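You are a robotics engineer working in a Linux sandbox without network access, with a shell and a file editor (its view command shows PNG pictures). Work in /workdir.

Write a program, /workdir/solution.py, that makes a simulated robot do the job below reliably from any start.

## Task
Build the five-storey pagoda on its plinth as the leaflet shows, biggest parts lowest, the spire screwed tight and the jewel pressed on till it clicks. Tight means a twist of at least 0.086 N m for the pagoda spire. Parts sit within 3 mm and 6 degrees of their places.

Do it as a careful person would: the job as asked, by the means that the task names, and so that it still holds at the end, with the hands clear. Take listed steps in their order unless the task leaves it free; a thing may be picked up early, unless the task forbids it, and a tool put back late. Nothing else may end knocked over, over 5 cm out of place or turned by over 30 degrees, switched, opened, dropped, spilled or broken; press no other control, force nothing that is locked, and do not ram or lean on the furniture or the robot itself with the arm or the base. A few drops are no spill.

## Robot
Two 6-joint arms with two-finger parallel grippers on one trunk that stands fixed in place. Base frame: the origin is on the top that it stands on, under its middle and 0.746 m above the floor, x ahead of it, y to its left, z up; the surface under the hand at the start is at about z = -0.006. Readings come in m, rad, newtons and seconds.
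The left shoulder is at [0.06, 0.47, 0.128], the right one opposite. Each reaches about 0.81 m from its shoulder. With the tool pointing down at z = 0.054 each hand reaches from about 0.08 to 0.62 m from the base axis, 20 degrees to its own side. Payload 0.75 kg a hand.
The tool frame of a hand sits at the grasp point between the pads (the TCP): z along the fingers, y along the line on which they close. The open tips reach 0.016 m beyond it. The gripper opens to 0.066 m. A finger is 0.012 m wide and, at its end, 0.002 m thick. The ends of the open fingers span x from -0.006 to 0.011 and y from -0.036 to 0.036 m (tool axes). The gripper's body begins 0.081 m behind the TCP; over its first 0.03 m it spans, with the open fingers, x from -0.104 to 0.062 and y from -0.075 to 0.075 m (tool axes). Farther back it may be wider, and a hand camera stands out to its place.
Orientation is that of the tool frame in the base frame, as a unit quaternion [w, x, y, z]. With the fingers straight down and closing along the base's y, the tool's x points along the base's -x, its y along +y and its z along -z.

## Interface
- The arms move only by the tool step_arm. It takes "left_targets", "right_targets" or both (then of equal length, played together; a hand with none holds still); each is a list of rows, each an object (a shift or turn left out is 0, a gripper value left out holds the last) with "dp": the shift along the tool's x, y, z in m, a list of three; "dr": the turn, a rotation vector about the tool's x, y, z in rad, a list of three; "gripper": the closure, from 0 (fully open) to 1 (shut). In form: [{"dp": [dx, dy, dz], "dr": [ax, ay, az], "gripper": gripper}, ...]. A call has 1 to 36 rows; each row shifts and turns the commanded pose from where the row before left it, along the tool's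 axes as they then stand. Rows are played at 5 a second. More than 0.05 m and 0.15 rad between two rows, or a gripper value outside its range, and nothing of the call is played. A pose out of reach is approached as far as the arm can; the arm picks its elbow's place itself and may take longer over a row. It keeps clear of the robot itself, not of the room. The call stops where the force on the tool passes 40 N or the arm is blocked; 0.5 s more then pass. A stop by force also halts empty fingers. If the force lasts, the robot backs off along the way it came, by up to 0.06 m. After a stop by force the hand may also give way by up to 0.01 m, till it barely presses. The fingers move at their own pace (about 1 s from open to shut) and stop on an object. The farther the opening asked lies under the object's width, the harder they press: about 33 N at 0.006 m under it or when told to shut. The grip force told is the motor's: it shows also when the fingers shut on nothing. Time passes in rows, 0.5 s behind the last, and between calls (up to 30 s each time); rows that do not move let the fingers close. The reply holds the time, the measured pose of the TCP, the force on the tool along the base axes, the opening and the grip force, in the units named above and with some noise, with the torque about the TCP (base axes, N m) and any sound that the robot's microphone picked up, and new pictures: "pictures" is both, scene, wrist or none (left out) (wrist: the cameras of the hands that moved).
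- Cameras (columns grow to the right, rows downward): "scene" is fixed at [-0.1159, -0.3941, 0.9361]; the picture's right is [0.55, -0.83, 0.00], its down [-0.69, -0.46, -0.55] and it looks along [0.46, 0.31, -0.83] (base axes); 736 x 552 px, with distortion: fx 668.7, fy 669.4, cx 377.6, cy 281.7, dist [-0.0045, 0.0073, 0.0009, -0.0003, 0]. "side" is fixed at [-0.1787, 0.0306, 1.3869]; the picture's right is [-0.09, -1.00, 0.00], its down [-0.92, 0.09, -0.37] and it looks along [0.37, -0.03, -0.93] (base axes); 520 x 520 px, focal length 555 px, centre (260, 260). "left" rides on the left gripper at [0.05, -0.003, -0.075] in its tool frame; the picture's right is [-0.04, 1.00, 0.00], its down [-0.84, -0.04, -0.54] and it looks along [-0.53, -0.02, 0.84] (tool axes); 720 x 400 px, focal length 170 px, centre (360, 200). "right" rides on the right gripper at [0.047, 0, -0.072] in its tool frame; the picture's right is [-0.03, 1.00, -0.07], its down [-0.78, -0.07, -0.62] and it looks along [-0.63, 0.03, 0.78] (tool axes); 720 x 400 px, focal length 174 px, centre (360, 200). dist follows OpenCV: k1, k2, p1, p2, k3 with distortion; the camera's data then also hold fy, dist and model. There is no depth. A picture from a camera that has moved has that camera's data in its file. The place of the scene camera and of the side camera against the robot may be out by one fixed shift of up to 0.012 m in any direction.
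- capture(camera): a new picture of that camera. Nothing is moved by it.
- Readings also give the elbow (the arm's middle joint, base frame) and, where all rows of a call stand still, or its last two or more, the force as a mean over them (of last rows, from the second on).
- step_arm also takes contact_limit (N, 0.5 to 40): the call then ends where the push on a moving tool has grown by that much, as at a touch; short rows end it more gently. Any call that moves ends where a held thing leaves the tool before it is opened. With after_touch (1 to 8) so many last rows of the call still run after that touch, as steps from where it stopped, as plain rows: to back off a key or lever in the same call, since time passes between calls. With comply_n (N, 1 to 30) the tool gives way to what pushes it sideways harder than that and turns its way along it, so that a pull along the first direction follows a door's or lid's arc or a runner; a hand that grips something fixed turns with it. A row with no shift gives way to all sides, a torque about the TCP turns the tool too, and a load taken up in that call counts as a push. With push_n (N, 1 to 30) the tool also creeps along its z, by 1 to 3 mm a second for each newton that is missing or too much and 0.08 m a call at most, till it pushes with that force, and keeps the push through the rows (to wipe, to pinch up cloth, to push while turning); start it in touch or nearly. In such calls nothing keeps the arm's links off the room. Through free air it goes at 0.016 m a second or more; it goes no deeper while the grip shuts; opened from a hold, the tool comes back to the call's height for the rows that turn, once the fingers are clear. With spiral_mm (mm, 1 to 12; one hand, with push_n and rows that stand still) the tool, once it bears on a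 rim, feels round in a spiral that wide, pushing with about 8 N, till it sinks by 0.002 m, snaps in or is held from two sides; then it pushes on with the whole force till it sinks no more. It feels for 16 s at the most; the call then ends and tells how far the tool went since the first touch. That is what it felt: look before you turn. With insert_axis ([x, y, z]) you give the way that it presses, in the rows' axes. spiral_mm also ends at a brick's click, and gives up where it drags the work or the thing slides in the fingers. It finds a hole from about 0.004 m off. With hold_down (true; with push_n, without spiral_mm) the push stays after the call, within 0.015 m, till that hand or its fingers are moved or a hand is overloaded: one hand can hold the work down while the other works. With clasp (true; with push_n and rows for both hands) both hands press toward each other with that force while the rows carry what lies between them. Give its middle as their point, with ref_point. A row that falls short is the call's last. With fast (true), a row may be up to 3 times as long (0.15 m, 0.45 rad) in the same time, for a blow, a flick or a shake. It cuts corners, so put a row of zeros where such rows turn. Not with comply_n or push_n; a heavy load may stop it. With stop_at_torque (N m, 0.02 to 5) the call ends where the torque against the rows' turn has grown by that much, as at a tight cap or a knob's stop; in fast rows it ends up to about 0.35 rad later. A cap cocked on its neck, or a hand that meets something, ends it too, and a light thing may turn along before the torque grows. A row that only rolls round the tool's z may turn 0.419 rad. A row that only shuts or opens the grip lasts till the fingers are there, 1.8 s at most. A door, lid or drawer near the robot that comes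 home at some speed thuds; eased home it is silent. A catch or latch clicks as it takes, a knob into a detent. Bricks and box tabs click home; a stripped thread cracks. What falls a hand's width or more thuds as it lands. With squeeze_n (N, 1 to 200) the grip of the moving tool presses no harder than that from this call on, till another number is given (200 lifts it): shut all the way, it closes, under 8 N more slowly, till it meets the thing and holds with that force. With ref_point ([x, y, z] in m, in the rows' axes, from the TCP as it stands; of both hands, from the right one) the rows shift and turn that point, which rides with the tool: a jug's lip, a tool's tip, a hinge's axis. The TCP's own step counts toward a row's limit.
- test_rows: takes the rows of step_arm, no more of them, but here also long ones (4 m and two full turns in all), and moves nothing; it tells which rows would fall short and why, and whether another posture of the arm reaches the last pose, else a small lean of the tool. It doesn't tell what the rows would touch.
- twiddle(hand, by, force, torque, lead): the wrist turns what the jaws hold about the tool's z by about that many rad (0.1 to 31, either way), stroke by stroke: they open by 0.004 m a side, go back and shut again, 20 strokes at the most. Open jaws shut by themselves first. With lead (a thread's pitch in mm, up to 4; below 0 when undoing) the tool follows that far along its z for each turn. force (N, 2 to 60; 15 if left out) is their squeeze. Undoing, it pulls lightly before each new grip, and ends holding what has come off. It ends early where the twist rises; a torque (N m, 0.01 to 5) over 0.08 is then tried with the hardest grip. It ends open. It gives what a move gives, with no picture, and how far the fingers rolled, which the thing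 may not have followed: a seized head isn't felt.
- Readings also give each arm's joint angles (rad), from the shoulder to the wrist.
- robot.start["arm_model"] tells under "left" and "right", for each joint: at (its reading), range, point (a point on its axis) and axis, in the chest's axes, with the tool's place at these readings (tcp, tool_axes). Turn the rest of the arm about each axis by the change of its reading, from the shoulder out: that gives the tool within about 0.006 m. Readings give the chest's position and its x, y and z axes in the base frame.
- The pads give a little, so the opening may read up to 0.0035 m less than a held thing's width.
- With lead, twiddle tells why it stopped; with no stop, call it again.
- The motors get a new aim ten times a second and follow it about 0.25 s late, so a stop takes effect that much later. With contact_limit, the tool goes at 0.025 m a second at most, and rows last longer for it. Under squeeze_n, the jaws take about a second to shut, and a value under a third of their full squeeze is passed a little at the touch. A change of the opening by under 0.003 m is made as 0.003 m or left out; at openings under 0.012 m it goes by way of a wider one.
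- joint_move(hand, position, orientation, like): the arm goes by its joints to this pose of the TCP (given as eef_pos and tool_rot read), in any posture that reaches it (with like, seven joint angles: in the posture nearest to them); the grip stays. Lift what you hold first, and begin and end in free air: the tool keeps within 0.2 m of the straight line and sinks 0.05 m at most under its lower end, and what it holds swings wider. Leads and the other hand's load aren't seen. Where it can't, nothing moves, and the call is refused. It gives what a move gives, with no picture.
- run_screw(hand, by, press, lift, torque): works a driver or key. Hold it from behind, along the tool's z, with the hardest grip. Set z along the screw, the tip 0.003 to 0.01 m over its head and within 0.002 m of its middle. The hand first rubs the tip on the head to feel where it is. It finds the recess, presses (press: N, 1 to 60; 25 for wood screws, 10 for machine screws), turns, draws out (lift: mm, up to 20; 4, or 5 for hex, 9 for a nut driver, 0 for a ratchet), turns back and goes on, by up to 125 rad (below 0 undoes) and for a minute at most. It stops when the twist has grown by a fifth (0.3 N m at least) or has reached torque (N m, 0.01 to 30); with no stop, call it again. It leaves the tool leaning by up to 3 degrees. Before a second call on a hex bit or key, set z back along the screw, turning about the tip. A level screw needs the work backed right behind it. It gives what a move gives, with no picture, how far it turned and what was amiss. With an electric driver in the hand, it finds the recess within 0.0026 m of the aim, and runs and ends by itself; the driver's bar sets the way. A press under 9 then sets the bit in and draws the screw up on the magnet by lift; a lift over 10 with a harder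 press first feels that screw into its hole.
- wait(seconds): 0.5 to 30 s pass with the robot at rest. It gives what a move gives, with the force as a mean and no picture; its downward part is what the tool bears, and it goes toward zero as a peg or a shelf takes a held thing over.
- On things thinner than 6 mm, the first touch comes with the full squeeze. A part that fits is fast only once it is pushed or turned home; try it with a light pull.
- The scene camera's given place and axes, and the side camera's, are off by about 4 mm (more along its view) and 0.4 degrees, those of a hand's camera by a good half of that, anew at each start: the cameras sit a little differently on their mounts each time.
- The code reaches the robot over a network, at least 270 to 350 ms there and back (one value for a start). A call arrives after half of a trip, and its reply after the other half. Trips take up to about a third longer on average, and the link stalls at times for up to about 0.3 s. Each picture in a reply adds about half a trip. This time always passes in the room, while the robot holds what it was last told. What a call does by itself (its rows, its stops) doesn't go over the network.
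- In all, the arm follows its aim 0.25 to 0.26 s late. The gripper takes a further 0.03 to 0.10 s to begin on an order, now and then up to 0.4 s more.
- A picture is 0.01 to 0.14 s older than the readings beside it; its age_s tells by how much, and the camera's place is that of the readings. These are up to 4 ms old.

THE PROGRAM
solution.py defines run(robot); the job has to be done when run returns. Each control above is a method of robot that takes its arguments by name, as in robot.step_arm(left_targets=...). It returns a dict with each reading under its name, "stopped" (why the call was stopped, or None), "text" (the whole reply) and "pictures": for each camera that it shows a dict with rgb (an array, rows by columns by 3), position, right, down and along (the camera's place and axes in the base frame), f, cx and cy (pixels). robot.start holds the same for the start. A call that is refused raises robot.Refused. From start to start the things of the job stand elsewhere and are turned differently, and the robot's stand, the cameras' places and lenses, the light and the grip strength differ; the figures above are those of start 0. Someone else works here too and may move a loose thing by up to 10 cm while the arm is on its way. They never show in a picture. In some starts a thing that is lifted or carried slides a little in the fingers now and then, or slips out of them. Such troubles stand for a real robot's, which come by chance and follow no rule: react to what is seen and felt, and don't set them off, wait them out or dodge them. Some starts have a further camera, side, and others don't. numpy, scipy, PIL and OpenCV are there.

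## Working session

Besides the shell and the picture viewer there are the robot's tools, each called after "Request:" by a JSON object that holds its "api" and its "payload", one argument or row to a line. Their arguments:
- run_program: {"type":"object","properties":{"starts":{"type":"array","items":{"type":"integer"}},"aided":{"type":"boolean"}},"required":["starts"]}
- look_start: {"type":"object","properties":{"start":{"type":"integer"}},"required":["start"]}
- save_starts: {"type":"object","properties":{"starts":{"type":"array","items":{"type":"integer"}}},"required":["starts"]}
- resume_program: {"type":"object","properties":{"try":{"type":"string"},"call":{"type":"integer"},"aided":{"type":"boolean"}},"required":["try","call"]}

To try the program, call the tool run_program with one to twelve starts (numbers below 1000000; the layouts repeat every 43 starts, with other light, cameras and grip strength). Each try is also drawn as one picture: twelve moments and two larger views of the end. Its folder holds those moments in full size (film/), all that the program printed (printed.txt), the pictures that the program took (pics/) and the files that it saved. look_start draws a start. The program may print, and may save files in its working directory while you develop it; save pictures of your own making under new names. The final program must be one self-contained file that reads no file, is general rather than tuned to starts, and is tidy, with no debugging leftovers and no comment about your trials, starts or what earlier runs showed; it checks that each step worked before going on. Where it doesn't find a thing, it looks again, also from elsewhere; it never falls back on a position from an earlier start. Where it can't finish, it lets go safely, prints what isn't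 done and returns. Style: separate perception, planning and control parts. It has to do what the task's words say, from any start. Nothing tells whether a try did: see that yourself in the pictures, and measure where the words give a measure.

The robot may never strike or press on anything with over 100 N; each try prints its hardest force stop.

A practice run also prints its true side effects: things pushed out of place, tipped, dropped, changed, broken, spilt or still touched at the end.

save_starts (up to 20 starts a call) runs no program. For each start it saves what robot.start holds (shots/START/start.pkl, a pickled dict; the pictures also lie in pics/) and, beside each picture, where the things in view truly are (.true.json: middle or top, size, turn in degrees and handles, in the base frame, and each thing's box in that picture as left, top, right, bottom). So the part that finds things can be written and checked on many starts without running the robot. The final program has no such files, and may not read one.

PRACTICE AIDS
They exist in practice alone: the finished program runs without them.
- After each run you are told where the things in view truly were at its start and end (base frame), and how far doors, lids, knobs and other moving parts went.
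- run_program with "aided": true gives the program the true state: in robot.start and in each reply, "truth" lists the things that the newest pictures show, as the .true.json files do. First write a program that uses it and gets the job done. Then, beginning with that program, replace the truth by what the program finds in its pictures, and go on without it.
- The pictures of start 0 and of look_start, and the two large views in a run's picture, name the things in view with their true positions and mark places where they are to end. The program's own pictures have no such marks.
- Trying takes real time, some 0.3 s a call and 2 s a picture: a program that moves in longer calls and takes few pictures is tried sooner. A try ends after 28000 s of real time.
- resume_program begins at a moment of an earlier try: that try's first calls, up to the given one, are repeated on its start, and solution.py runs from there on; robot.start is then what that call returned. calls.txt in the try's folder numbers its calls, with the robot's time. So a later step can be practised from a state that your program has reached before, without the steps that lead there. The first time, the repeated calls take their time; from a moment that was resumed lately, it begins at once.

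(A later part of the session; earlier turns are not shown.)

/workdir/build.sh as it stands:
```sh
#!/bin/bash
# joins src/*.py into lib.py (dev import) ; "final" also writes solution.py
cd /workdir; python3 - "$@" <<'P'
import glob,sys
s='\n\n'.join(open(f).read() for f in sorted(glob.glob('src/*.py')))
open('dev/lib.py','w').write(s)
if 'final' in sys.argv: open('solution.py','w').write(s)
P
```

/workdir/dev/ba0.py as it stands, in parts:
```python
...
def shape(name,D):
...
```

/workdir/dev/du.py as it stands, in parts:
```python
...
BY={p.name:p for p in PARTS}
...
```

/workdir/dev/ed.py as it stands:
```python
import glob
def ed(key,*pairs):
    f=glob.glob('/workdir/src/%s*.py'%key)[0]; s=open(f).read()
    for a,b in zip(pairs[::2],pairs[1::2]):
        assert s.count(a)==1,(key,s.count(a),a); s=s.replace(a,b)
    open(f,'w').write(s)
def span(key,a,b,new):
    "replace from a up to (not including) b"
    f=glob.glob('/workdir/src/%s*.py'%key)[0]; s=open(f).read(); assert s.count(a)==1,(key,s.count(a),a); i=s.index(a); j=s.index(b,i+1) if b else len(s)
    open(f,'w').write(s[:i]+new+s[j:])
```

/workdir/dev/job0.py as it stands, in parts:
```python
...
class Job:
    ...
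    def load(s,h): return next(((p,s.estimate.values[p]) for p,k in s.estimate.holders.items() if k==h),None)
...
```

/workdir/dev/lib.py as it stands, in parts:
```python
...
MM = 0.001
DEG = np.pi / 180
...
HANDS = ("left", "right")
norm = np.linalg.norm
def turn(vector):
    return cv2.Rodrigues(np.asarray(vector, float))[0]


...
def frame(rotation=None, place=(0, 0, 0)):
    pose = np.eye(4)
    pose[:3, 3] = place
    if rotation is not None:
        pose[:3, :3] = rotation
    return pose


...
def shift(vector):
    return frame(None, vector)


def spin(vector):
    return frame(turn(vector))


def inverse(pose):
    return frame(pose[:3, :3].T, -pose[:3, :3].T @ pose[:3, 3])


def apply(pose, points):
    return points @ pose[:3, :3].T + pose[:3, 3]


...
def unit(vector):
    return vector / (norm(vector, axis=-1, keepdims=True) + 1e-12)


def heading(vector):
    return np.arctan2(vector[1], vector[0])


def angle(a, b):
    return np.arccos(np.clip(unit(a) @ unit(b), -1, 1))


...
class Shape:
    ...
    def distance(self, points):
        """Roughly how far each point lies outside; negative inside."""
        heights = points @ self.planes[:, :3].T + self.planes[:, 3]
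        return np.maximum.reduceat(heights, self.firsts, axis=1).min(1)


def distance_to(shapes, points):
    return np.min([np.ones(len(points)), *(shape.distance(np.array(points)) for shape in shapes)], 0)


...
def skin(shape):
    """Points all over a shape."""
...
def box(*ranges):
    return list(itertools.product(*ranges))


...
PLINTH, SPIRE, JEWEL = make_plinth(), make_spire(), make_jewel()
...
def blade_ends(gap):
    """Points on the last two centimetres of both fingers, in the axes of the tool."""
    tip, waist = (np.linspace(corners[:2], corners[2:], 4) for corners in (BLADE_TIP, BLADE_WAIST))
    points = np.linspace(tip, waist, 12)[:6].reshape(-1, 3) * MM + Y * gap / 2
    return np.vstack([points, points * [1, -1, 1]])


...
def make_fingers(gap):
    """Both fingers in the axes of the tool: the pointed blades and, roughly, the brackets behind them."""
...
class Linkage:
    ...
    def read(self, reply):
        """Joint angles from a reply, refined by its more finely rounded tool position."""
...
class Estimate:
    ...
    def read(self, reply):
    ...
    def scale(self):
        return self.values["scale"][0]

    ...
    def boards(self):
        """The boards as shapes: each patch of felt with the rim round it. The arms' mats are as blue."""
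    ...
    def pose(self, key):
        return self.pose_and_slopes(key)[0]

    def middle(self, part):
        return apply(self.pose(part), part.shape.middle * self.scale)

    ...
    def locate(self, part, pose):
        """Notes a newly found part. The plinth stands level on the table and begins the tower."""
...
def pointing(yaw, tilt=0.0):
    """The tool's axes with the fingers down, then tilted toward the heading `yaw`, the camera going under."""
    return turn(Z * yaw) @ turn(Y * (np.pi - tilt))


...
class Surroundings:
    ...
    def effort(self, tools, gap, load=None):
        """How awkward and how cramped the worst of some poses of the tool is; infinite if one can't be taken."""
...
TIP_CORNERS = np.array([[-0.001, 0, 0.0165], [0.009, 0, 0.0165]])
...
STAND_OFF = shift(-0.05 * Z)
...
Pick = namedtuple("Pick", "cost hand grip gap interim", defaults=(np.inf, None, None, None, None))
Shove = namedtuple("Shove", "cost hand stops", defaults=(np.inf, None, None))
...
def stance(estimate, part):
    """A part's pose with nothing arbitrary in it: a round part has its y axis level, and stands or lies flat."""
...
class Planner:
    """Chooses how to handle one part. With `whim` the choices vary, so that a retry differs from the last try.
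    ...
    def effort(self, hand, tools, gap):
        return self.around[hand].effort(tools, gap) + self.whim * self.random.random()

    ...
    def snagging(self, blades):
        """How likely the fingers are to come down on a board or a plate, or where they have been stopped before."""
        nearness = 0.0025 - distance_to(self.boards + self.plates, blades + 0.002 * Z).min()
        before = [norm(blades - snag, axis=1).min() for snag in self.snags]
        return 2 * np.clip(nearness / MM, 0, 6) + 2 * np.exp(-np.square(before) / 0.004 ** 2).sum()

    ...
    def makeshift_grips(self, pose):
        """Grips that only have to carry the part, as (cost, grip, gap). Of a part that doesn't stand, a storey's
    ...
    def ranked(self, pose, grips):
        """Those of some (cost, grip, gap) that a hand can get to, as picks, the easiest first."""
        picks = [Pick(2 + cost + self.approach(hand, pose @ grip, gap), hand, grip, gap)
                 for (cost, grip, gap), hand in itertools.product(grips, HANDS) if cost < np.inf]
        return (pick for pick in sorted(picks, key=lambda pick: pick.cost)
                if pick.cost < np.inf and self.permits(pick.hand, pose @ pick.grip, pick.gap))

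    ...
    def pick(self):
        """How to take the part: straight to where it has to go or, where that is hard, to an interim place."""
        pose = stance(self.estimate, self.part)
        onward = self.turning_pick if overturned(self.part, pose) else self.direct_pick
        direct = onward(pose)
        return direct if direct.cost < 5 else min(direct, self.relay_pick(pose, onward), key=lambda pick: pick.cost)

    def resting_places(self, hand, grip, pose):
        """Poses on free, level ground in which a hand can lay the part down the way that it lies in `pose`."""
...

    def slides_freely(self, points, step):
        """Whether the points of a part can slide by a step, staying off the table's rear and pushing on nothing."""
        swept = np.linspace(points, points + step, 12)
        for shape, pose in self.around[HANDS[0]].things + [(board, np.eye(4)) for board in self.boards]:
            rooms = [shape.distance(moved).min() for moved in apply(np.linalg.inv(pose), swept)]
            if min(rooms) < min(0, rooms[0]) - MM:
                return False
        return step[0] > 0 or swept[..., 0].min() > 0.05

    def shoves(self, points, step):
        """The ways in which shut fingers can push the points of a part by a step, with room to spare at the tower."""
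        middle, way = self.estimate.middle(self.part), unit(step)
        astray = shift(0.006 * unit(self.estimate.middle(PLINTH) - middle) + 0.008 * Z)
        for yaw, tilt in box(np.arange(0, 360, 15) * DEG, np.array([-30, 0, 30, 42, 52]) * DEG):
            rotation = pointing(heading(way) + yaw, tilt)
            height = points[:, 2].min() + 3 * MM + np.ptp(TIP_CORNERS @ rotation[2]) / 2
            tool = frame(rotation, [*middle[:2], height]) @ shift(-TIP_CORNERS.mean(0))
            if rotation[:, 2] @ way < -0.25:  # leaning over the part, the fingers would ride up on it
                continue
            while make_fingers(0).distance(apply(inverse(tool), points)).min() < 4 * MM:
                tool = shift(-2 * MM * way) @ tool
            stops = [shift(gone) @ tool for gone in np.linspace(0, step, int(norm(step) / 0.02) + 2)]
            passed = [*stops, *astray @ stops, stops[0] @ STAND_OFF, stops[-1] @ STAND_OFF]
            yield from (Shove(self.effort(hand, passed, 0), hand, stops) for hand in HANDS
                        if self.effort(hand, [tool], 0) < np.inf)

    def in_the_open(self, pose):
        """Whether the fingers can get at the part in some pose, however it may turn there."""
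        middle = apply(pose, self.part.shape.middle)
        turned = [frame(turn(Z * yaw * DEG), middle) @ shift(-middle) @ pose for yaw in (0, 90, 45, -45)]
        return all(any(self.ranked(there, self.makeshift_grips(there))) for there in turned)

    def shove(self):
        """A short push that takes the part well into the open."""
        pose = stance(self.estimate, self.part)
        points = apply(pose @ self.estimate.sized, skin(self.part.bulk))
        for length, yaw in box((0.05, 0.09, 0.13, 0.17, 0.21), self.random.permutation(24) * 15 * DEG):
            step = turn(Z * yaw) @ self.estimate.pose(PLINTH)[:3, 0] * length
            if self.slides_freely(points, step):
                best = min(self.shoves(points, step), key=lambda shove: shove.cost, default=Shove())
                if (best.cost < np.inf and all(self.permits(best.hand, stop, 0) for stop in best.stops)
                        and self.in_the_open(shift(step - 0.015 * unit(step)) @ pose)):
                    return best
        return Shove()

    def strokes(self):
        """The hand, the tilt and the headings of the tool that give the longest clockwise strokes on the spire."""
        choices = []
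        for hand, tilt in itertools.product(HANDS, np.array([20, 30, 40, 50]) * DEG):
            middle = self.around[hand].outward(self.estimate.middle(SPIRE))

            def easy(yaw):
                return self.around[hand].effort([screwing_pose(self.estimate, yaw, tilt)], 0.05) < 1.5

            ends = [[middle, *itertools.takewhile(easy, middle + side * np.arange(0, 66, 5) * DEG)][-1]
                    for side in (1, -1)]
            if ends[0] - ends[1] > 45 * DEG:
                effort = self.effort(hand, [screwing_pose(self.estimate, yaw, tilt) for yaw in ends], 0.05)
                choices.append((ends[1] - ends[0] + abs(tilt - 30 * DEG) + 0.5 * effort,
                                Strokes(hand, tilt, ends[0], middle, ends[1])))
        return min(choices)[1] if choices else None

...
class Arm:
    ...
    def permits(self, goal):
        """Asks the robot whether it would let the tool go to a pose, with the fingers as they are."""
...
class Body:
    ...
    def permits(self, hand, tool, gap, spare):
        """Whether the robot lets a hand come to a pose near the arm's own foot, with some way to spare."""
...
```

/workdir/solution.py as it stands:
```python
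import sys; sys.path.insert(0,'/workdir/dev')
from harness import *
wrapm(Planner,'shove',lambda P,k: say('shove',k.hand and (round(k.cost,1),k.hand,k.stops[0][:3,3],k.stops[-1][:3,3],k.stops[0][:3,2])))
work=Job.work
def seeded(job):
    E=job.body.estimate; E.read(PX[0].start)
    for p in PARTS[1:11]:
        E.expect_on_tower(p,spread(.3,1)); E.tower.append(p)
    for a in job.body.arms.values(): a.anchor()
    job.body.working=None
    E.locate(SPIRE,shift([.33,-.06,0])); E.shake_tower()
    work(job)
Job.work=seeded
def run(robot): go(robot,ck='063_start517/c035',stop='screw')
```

```bash
cd /workdir && grep -E "shove|settle|STEP put|search sp" runs/065_start517/say.txt | cut -c1-190 | head -50; cd dev; cat > shv3.py <<'P'
from rig import *
import gzip
for f in sorted(glob.glob('/workdir/runs/%s/c*.ck'%sys.argv[1])):
    px,(job,)=pickle.load(gzip.open(f)); t=px.T['pagoda spire']; E=job.body.estimate
    print(f[-7:],t['centre'],t['yaw'],SPIRE in E.values and (E.middle(SPIRE)*1000,round(heading(E.pose(SPIRE)[:,2])/DEG)))
for c in sys.argv[2:]:
  px,(job,)=pickle.load(gzip.open('/workdir/runs/%s/c%s.ck'%(sys.argv[1],c))); E=job.body.estimate; p=SPIRE
  P=Planner(E,p,0); pose=stance(E,p); pts=apply(pose@E.sized,skin(p.bulk))
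  for L in .05,.09,.13,.17,.21:
    r='%.2f'%L
    for yaw in range(0,360,15):
      step=turn(Z*yaw*DEG)@E.pose(PLINTH)[:3,0]*L
      if P.slides_freely(pts,step):
        S=list(P.shoves(pts,step)); n=sum(s.cost<np.inf for s in S); r+=' [%.0f: %d/%d%s]'%(heading(step)/DEG,n,len(S),' open'*bool(n and P.in_the_open(shift(step-.015*unit(step))@pose)))
    print(r)
P
python3 shv3.py 065_start517 054 085
```

```text
35 STEP put the spire on 0 t None
39 search sp[ 0.6  0.3 -0. ] 94/94 | not
41 search sp[ 2.4  3.7 -3.9] 92/94 | not
43 STEP put the spire on 1 t 1449.4
49 search sp[ 6.6 -5.9 10.7] 82/94 | not
52 search sp[ 0.9  1.6 -1.4] 95/94 | not
54 STEP put the spire on 2 t 1495.1
60 search sp[ 0.9  2.5 -2.7] 92/94 | not
65 search sp[ 0.5  3.1 -2.7] 92/94 | not
65 shove (np.float64(2.2), 'right', array([ 0.31, -0.06,  0.01]), array([ 0.36, -0.06,  0.01]), array([ 0.04,  0.79, -0.62]))
69 settle [ 0.7  0.7  0.2  2.4 -0.2  2.9] b -0.6
71 settle [-0.1  0.1 -0.6  6.8  0.7  4.4] b -2.2
72 settle [ 5.  -2.1  0.2  0.5 -5.5 -9.7] b 3.5
74 settle [ 0.2 -0.4  0.2 -1.6 -3.3 -9.9] b 0.7
75 settle [ 5.4 -1.7  0.2 -0.5 -8.8 -8.5] b 5.2
76 STEP put the spire on 3 t 1574.3
83 search sp[-0.6  4.3 -6.4] 99/94 | not
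85 search sp[ 1.   3.2 -2.9] 95/94 | not
85 shove None
87 STEP put the spire on 4 t 1616.6
96 search sp[ 0.2  2.4 -4.9] 90/94 | not
98 search sp[-0.   2.5 -5.1] 90/94 | not
98 shove None
100 STEP put the spire on 5 t 1669.8
106 search sp[ 1.1  3.4 -3.3] 96/94 | not
108 search sp[ 0.9  2.4 -2.1] 95/94 | not
108 shove None
110 STEP put the spire on 6 t 1712.3
116 search sp[ 1.5  1.2 -0.7] 92/94 | not
118 search sp[ 1.5  1.7 -2. ] 94/94 | not
118 shove None
120 STEP put the spire on 7 t 1749.8
126 search sp[ 0.9  3.5 -3.5] 92/94 | not
129 search sp[ 0.8  2.6 -2.3] 95/94 | not
129 shove None
131 STEP put the spire on 8 t 1792.5
137 search sp[ 1.6  1.9 -2. ] 94/94 | not
139 search sp[ 1.4  2.6 -2.7] 95/94 | not
139 shove None
c035.ck [0.355, -0.052, 0.006] 81.0 (array([330.  , -60.  ,  34.27]), 0)
c041.ck [0.355, -0.052, 0.006] 81.0 (array([357.06, -47.79,   2.67]), 1)
c043.ck [0.355, -0.052, 0.006] 81.0 (array([357.06, -47.79,   2.67]), 1)
c052.ck [0.355, -0.052, 0.006] 81.0 (array([355.92, -50.38,   4.62]), 3)
c054.ck [0.355, -0.052, 0.006] 81.0 (array([355.92, -50.38,   4.62]), 3)
c076.ck [0.393, -0.052, 0.006] 84.0 (array([405.3 , -51.45,   3.11]), 1)
c085.ck [0.393, -0.052, 0.006] 84.0 (array([394.05, -48.79,   3.17]), 5)
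c087.ck [0.393, -0.052, 0.006] 84.0 (array([394.05, -48.79,   3.17]), 5)
c098.ck [0.393, -0.052, 0.006] 84.0 (array([392.86, -49.52,   0.91]), 4)
c100.ck [0.393, -0.052, 0.006] 84.0 (array([392.86, -49.52,   0.91]), 4)
c108.ck [0.393, -0.052, 0.006] 84.0 (array([393.92, -49.54,   3.92]), 4)
c110.ck [0.393, -0.052, 0.006] 84.0 (array([393.92, -49.54,   3.92]), 4)
c118.ck [0.393, -0.052, 0.006] 84.0 (array([394.47, -50.26,   3.98]), 4)
c120.ck [0.393, -0.052, 0.006] 84.0 (array([394.47, -50.26,   3.98]), 4)
c129.ck [0.393, -0.052, 0.006] 84.0 (array([393.78, -49.41,   3.7 ]), 3)
c131.ck [0.393, -0.052, 0.006] 84.0 (array([393.78, -49.41,   3.7 ]), 3)
c139.ck [0.393, -0.052, 0.006] 84.0 (array([394.43, -49.45,   3.38]), 4)
c141.ck [0.393, -0.052, 0.006] 84.0 (array([394.43, -49.45,   3.38]), 4)
0.05 [-3: 4/6 open] [177: 6/11] [-168: 2/7]
0.09 [-3: 4/6 open] [177: 3/11]
0.13 [177: 3/11 open]
0.17 [177: 3/11 open]
0.21 [177: 2/11 open]
0.05 [-3: 1/5] [-168: 2/11]
0.09
0.13
0.17
0.21
```

```bash
cd /workdir; cd dev; cat > shv4.py <<'P'
from rig import *
import gzip
px,(job,)=pickle.load(gzip.open('/workdir/runs/065_start517/c054.ck')); E=job.body.estimate; p=SPIRE
base=stance(E,p); mid=E.middle(p); print(E.table)
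for at,yaw in ((.393,-.052,.006),0),((.394,-.049,.003),2),((.433,-.042,.006),12),((.434,-.038,.003),12),((.24,-.045,.006),0),((.24,-.042,.003),20),((.2,-.045,.006),0),((.2,-.045,.006),90):
    E.locate(p,frame(turn(Z*yaw*DEG),at)@shift(-mid)@base); P=Planner(E,p,0); pose=stance(E,p)
    R=list(P.ranked(pose,P.makeshift_grips(pose))); k=P.pick()
    print(at,yaw,len(R),[(r.hand[0],round(r.cost,1),round(angle((pose@r.grip)[:3,2],-Z)/DEG),len(list(P.resting_places(r.hand,r.grip,pose)))) for r in R[:3]],'pick',k.hand,k.cost,k.interim is not None)
P
python3 shv4.py
```

```text
-0.0015862224528598572
(0.393, -0.052, 0.006) 0 2 [('r', np.float64(12.9), 45, 49), ('r', np.float64(13.1), 45, 49)] pick right 12.858126450595753 True
(0.394, -0.049, 0.003) 2 0 [] pick None inf False
(0.433, -0.042, 0.006) 12 0 [] pick None inf False
(0.434, -0.038, 0.003) 12 0 [] pick None inf False
(0.24, -0.045, 0.006) 0 32 [('r', np.float64(4.9), 45, 45), ('r', np.float64(4.9), 30, 46), ('l', np.float64(5.0), 45, 34)] pick right 4.887749695296834 True
(0.24, -0.042, 0.003) 20 42 [('r', np.float64(4.5), 15, 45), ('r', np.float64(4.6), 30, 43), ('l', np.float64(4.6), 15, 36)] pick right 4.5088882796850465 True
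(0.2, -0.045, 0.006) 0 62 [('r', np.float64(3.9), 0, 47), ('l', np.float64(4.0), 0, 41), ('r', np.float64(4.3), 30, 49)] pick right 4.238506753291394 False
(0.2, -0.045, 0.006) 90 32 [('r', np.float64(4.4), 30, 48), ('r', np.float64(4.8), 30, 43), ('r', np.float64(5.1), 45, 46)] pick right 4.447831746298222 True
```

```bash
cd /workdir/dev && cat pk.py; grep -l rest_spire *.py; grep -B3 -m1 -A12 "STEP put the spire on 0" ../runs/059_start434/say.txt | cut -c1-160; for r in ../runs/05[679]_start*; do awk '/STEP put the spire/{f=1} f&&/search sp/{l=$0} f&&/pick/{print l; exit}' $r/say.txt; done | sed 's/| not//' | awk '{$1="";$2="";printf "%s;",$0}'
```

```text
from du import *
import gzip
def pk(run,n):
    E,h,shot,g,w,focus=pickle.load(gzip.open(glob.glob('/workdir/runs/%s/v%03d.pk'%(run,n))[0])); shot['rgb']=cv2.imdecode(shot['rgb'],1)
    return Sight(E,h,Picture(shot,g,w)),focus
final_061.py
final_062.py
lib.py
rings.py
459 lower [  0.2   0.2 -26.3  11.2  -2.2   8. ] b 0.2
466 lower [ 0.3 -0.2 -0.3  6.3  1.5  3.9] b 0.8
469 look r ro4:9/0 ro0:10/0 | ro4[-1.8 -4.1 -1. ] 0/0
469 STEP put the spire on 0 t 1131.0
472 look l  |  UNSEEN
472 search | not sp
474 look l  |  UNSEEN
474 search | not sp
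476 look l  |  UNSEEN
476 search | not sp
478 look l  |
478 search | not
480 look l  |  UNSEEN
480 search | not sp
482 look l  |  UNSEEN
482 search | not sp
  sp[-0.2 0.3 0.4] 105/107;  sp[ 6.3 -1.4 -2.5] 94/95;  sp[10.1 9.1 2.6] 105/106;  sp[-6.7 -5.6 -4.6] 93/94;  sp[-0.1 1.1 2.9] 94/94;  sp[0.3 3.3 0.9] 93/95;  sp[-1.8 -3.2 3.2] 96/94;  sp[ 3.1 -0.5 4.2] 96/95;  sp[-5.4 -2.6 0.2] 94/94;  sp[-5.3 -3.2 -2.1] 94/94;  sp[-0.1 1.2 -2.5] 93/94;  sp[-3.7 -3.2 -0.2] 83/82;  sp[0.9 3.6 0.6] 94/95;  sp[-3.4 -3. -0.3] 82/82;  sp[1.5 5.1 0.6] 94/94;  sp[-1.9 10.4 2.3] 95/96;  sp[5.8 5.9 1.6] 85/85;  sp[-6.1 -1.7 -3.4] 94/94;  sp[-5.7 -9.5 -1.6] 103/102;  sp[-2.5 -2. 2. ] 94/94;  sp[-0.8 -1.6 -2.1] 93/94;  sp[ 7. 2.9 -1.4] 92/94;  sp[-6.9 0.8 -0.2] 94/94;  sp[-1.5 0.7 -3.7] 94/94;  sp[2.9 4.5 3.2] 94/95;  sp[-3.1 8.2 1.8] 96/96;  sp[-6.3 -9.1 -1.1] 100/102;  sp[-6. -3.4 -2.5] 94/94;  sp[ 0.2 -0.2 -1.5] 94/94;  sp[ 2.2 -3. -2.9] 93/94;  sp[-0.8 1.9 -2.2] 91/94;  sp[ 2.6 0.5 -1.2] 93/94;  sp[-5.7 1.6 -1.8] 94/94;  sp[-3. 1.5 -0.1] 89/85;  sp[8.9 9.2 1.3] 92/94;
```

```bash
cd /workdir && python3 - <<'P'
import sys; sys.path.insert(0,'dev')
from ed import *
span('45','    def shoves(self','    def strokes(self):','''    def shoves(self, points, step):
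        """The ways in which shut fingers can push the points of a part by a step, with room to spare at the tower."""
        middle, way = self.estimate.middle(self.part), unit(step)
        ground = max(points[:, 2].min(), self.estimate.table)
        astray = shift(0.006 * unit(self.estimate.middle(PLINTH) - middle) + 0.008 * Z)
        for yaw, tilt in box(np.arange(0, 360, 15) * DEG, np.array([-30, 0, 30, 42, 52]) * DEG):
            rotation = pointing(heading(way) + yaw, tilt)
            if rotation[:, 2] @ way < -0.25:  # leaning over the part, the fingers would ride up on it
                continue
            height = ground + 3 * MM + np.ptp(TIP_CORNERS @ rotation[2]) / 2
            tool = frame(rotation, [*middle[:2], height]) @ shift(-TIP_CORNERS.mean(0))
            while make_fingers(0).distance(apply(inverse(tool), points)).min() < 5 * MM:
                tool = shift(-2 * MM * way) @ tool
            stops = [shift(gone) @ tool for gone in np.linspace(0, step, int(norm(step) / 0.02) + 2)]
            passed = [*stops, *astray @ stops, stops[0] @ STAND_OFF, stops[-1] @ STAND_OFF]
            cost = self.snagging(np.vstack([apply(stop, blade_ends(0)) for stop in stops]))
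            yield from (Shove(cost + self.effort(hand, passed, 0), hand, stops) for hand in HANDS
                        if self.effort(hand, [tool], 0) < np.inf)

    def in_the_open(self, pose):
        """Whether the fingers can easily get at the part in some pose, also if it turns there."""
        middle = apply(pose, self.part.shape.middle)
        return all(next(self.ranked(there, self.makeshift_grips(there)), Pick()).cost < 7
                   for there in (pose, frame(turn(Z * np.pi / 2), middle) @ shift(-middle) @ pose))

    def shove(self):
        """A short push that takes the part well into the open."""
        pose = stance(self.estimate, self.part)
        points = apply(pose @ self.estimate.sized, skin(self.part.bulk))
        for length, yaw in box((0.05, 0.09, 0.13, 0.17, 0.21), self.random.permutation(24) * 15 * DEG):
            step = turn(Z * yaw) @ self.estimate.pose(PLINTH)[:3, 0] * length
            if self.slides_freely(points, step):
                best = min(self.shoves(points, step), key=lambda shove: shove.cost, default=Shove())
                if (best.cost < np.inf and all(self.permits(best.hand, stop, 0) for stop in best.stops)
                        and self.in_the_open(shift(step - 0.015 * unit(step)) @ pose)):
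                    return best
        return Shove()

''')
P
./build.sh
```

```text
(no output)
```

Request:
{"api": "resume_program", "payload": {
  "try": "062_start517",
  "call": 555,
  "aided": true
}}

```text
start 517: the program ran to its end; ended at 1775 s after 119 calls; force stops 0; side effects: none; picture: runs/066_start517/film.png
truly, at the start (base frame, m): pagoda plinth middle [0.317, 0.02, 0.012], turned 87.0 degrees; biggest pagoda storey middle [0.223, -0.207, 0.032], turned -62.0 degrees; biggest pagoda roof middle [0.399, 0.385, 0.015], turned -51.0 degrees; big pagoda storey middle [0.453, -0.253, 0.029], turned 26.0 degrees; big pagoda roof middle [0.276, 0.2, 0.015], turned 92.0 degrees; medium pagoda storey middle [0.258, -0.126, 0.029], turned -87.0 degrees; medium pagoda roof middle [0.411, 0.199, 0.015], turned 166.0 degrees; small pagoda storey middle [0.341, -0.294, 0.029], turned 42.0 degrees; small pagoda roof middle [0.183, 0.353, 0.013], turned 30.0 degrees; smallest pagoda storey middle [0.288, -0.316, 0.03], turned 75.0 degrees; smallest pagoda roof middle [0.391, -0.147, 0.014], turned 20.0 degrees; pagoda spire middle [0.355, -0.365, 0.006], turned -77.0 degrees; spire jewel middle [0.219, -0.37, 0.004], turned 94.0 degrees; pagoda leaflet middle [0.599, 0.014, 0.13], turned -90.0 degrees; roof board middle [0.341, 0.283, 0.002], turned -91.0 degrees; storey board middle [0.334, -0.208, 0.005], turned -91.0 degrees
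truly, at the end (base frame, m): pagoda plinth middle [0.317, 0.02, 0.012], turned 87.0 degrees; biggest pagoda storey middle [0.317, 0.02, 0.046], turned -3.0 degrees; biggest pagoda roof middle [0.318, 0.02, 0.055], turned -93.0 degrees; big pagoda storey middle [0.318, 0.02, 0.088], turned 87.0 degrees; big pagoda roof middle [0.318, 0.02, 0.094], turned -3.0 degrees; medium pagoda storey middle [0.318, 0.021, 0.127], turned -93.0 degrees; medium pagoda roof middle [0.317, 0.02, 0.133], turned 87.0 degrees; small pagoda storey middle [0.318, 0.02, 0.166], turned 87.0 degrees; small pagoda roof middle [0.318, 0.02, 0.172], turned -3.0 degrees; smallest pagoda storey middle [0.318, 0.02, 0.207], turned 177.0 degrees; smallest pagoda roof middle [0.317, 0.02, 0.211], turned -2.0 degrees; pagoda spire middle [0.318, 0.02, 0.257], turned -99.0 degrees; spire jewel middle [0.219, -0.37, 0.004], turned 94.0 degrees; storey board middle [0.334, -0.208, 0.005], turned -91.0 degrees; pagoda leaflet middle [0.599, 0.014, 0.13], turned -90.0 degrees; roof board middle [0.341, 0.283, 0.002], turned -91.0 degrees
41 Trying to put the spire on: the fingers can't get at the spire.
53 Trying to put the spire on: the fingers can't get at the spire.
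154 calls 7 min cpu 28 s 174 MB
```

```bash
cd /workdir; grep -E "shove|settle|STEP put|pick|held" runs/066_start517/say.txt | cut -c1-170 | head -32; python3 - <<'P'
import sys; sys.path.insert(0,'dev')
from ed import *
span('45','    def slides_freely(self','    def shoves(self','''    def slides_freely(self, points, step):
        """Whether the points of a part can slide over the table by a step, off its edges and pushing on nothing."""
        swept = np.linspace(points, points + step, 12)
        for shape, pose in self.around[HANDS[0]].things + [(board, np.eye(4)) for board in self.boards]:
            rooms = [shape.distance(moved).min() for moved in apply(np.linalg.inv(pose), swept)]
            if min(rooms) < min(0, rooms[0]) - MM:
                return False
        ahead, across, up = swept[-1].T
        return ahead.min() > 0.05 and np.abs(across).max() < 0.55 and up.min() < self.estimate.table + 0.012

''')
P
./build.sh; cd dev; cat > shv.py <<'P'
from rig import *
import gzip,re
from multiprocessing import Pool
def est(run,step):
    n=[l.split()[0] for l in open('/workdir/runs/%s/say.txt'%run) if 'STEP put the %s on 0'%step in l][0]
    px,(job,)=pickle.load(gzip.open('/workdir/runs/%s/c%03d.ck'%(run,int(n)))); return job.body.estimate
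def beside(E,p,rng,gap):
    P=E.pose(PLINTH)
    for i in range(200):
        side=P@spin(Z*rng.integers(4)*np.pi/2)
        yaw=rng.choice([90,270])+rng.normal()*3 if p is SPIRE else rng.uniform(0,360)
        R=turn(Z*yaw*DEG)@turn(Y*(94.4 if p is SPIRE else 90 if p is JEWEL else rng.choice([0,122 if p.kind=='storey' else 180]))*DEG)
        pts=p.shape.points*E.scale@R.T
        pose=side@frame(R,[PLINTH.width*E.scale/2+gap-pts[:,0].min(),rng.uniform(-.05,.05)-pts[:,1].mean(),-pts[:,2].min()])
        if i==199 or distance_to(E.boards(),apply(pose@E.sized,p.shape.points)).min()>0: return pose
def one(a):
    run,name,seed=a; p=BY[name]; E=est(run,name); rng=np.random.default_rng(seed); gap=[0,0.015][seed%2]
    E.locate(p,beside(E,p,rng,gap)); P=Planner(E,p,2); t=time.time(); k=P.pick()
    if k.hand: return name,gap,'pick',0
    s=P.shove(); return name,gap,'shove %.0f'%(100*norm((s.stops[-1]-s.stops[0])[:3,3])) if s.hand else 'none',time.time()-t
if __name__=='__main__':
    jobs=[('059_start%d'%r,n,r*10+s+2*i) for r in (417,425,428,434,436,439,441) for i,n in enumerate(('spire','jewel','smallest storey','smallest roof')) for s in range(2)]
    with Pool(2) as P: R=P.map(one,jobs,1)
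    for k,v in sorted(Counter(r[:3] for r in R).items()): print(k,v)
    print('max s',max(r[3] for r in R))
P
timeout 560 python3 shv.py
```

```text
35 STEP put the spire on 0 t None
41 pick None
43 STEP put the spire on 1 t 1449.2
53 pick None
55 STEP put the spire on 2 t 1490.3
64 pick None
64 shove (np.float64(2.0), 'right', array([ 0.4 , -0.06,  0.02]), array([ 0.27, -0.06,  0.02]), array([-0.17,  0.77, -0.62]))
68 settle [-0.4  1.3 -0.5  0.4 -3.6  1.7] b -0.8
69 settle [ 0.4 -0.4 -0.2 -0.4 -4.5  0.7] b 0.5
71 settle [ 1.2 -0.5  0.5 -0.8 -0.8  1.2] b -3.9
72 settle [-0.5  0.5  0.2 -1.6 -1.3  0. ] b -3.4
73 settle [-0.9 -0.5 -1.  -0.2  3.7  2.8] b -1.7
74 settle [-0.   0.7 -1.2  0.4  5.8 -0.5] b -3.5
75 settle [-0.7  0.3 -0.8 -0.2  6.5  0.6] b -2.3
76 settle [-0.5 -0.2 -1.1 -1.5  8.7 -0.5] b -2.4
77 settle [-0.7 -0.1 -0.4 -2.5  7.8  5.3] b -2.5
78 STEP put the spire on 3 t 1574.0
89 pick (np.float64(6.2), 'right', -110, 21, array([0.17, 0.01, 0.01]))
94 settle [-0.3 -0.3 -0.4  1.7  0.7 -0.5] b 0.9
96 settle [ 0.1  0.3  0.6 -5.4  0.6  3. ] b -0.2
101 settle [-0.3 -0.   1.   2.9 -1.1  3.9] b -4.2
102 settle [-0.8 -0.1 -0.5 -1.2 -2.7  5.1] b -3.5
104 held [ 0.1  0.  -1.1 -1.3  8.4  0.6] gap -0.3
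114 STEP put the spire on 4 t 1675.6
123 pick (np.float64(3.0), 'right', -75, 28, False)
127 settle [-0.4 -0.8 -0.7  4.5  0.8  3.9] b -0.6
129 settle [ 0.3  0.6  0.6  3.7  2.  -4.7] b -0.1
135 held [ 1.2  0.1 -0.1  0.5  9.4  4.6] gap -0.3
143 settle [-0.6  0.2  1.2  4.3  1.3 -0.7] b -1.3
145 settle [ 0.4  0.  -0.6  0.2 -4.5 -1. ] b -1.6
('jewel', 0, 'none') 4
('jewel', 0, 'pick') 2
('jewel', 0, 'shove 5') 1
('jewel', 0.015, 'pick') 7
('smallest roof', 0, 'none') 1
('smallest roof', 0, 'pick') 6
('smallest roof', 0.015, 'pick') 7
('smallest storey', 0, 'none') 3
('smallest storey', 0, 'pick') 1
('smallest storey', 0, 'shove 5') 2
('smallest storey', 0, 'shove 9') 1
('smallest storey', 0.015, 'none') 2
('smallest storey', 0.015, 'pick') 3
('smallest storey', 0.015, 'shove 5') 2
('spire', 0, 'none') 2
('spire', 0, 'shove 9') 5
('spire', 0.015, 'none') 1
('spire', 0.015, 'shove 13') 1
('spire', 0.015, 'shove 5') 2
('spire', 0.015, 'shove 9') 3
max s 14.223806619644165
```

```bash
cd /workdir && ./build.sh final && wc -l solution.py && awk 'length>120' solution.py | wc -l && python3 - <<'P'
import ast,re,collections
s=open('/workdir/solution.py').read(); t=ast.parse(s)
names=[n.name for n in ast.walk(t) if isinstance(n,(ast.FunctionDef,ast.ClassDef))]
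names+=[x.id for n in t.body if isinstance(n,ast.Assign) for x in ast.walk(n) if isinstance(x,ast.Name) and isinstance(x.ctx,ast.Store)]
names+=[(a.asname or a.name).split('.')[0] for n in t.body if isinstance(n,(ast.Import,ast.ImportFrom)) for a in n.names]
c=collections.Counter(re.findall(r'\w+',s))
print('unused',[n for n in names if c[n]<2])
print(re.findall(r'.*(?:open\(|pickle|truth|imwrite|/workdir).*',s))
import importlib.util
sp=importlib.util.spec_from_file_location('s','/workdir/solution.py'); m=importlib.util.module_from_spec(sp); sp.loader.exec_module(m); print(m.run)
P
head -30 solution.py; mkdir -p dev/src_067 && cp src/* dev/src_067/ && cp solution.py dev/final_067.py; df -h /workdir | tail -1
```

```text
2387 solution.py
0
unused []
['    def in_the_open(self, pose):', '                        and self.in_the_open(shift(step - 0.015 * unit(step)) @ pose)):']
<function run at 0x7fd175d09e40>
"""Builds the five-storey model pagoda with two arms.

Perception fits 3D models of the parts to the hand cameras' pictures and keeps one Kalman filter over
the parts' poses, their common scale and the arms' reading errors. Planning picks grips, regrips and
paths. Control drives the soft joints, and the job ties the steps together and checks each of them.
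Lengths are in metres unless a name or a comment says millimetres.
"""
import functools
import itertools
from collections import Counter, namedtuple

import cv2
import numpy as np
from scipy.ndimage import binary_erosion, gaussian_filter, label, maximum_filter
from scipy.spatial import ConvexHull, cKDTree
from scipy.spatial.transform import Rotation

# ======================================================================================================
# Geometry
# ======================================================================================================

MM = 0.001
DEG = np.pi / 180
X, Y, Z = np.eye(3)
HANDS = ("left", "right")
norm = np.linalg.norm


def turn(vector):
    return cv2.Rodrigues(np.asarray(vector, float))[0]
/dev/vda        252G   28G   55G  34% /
```

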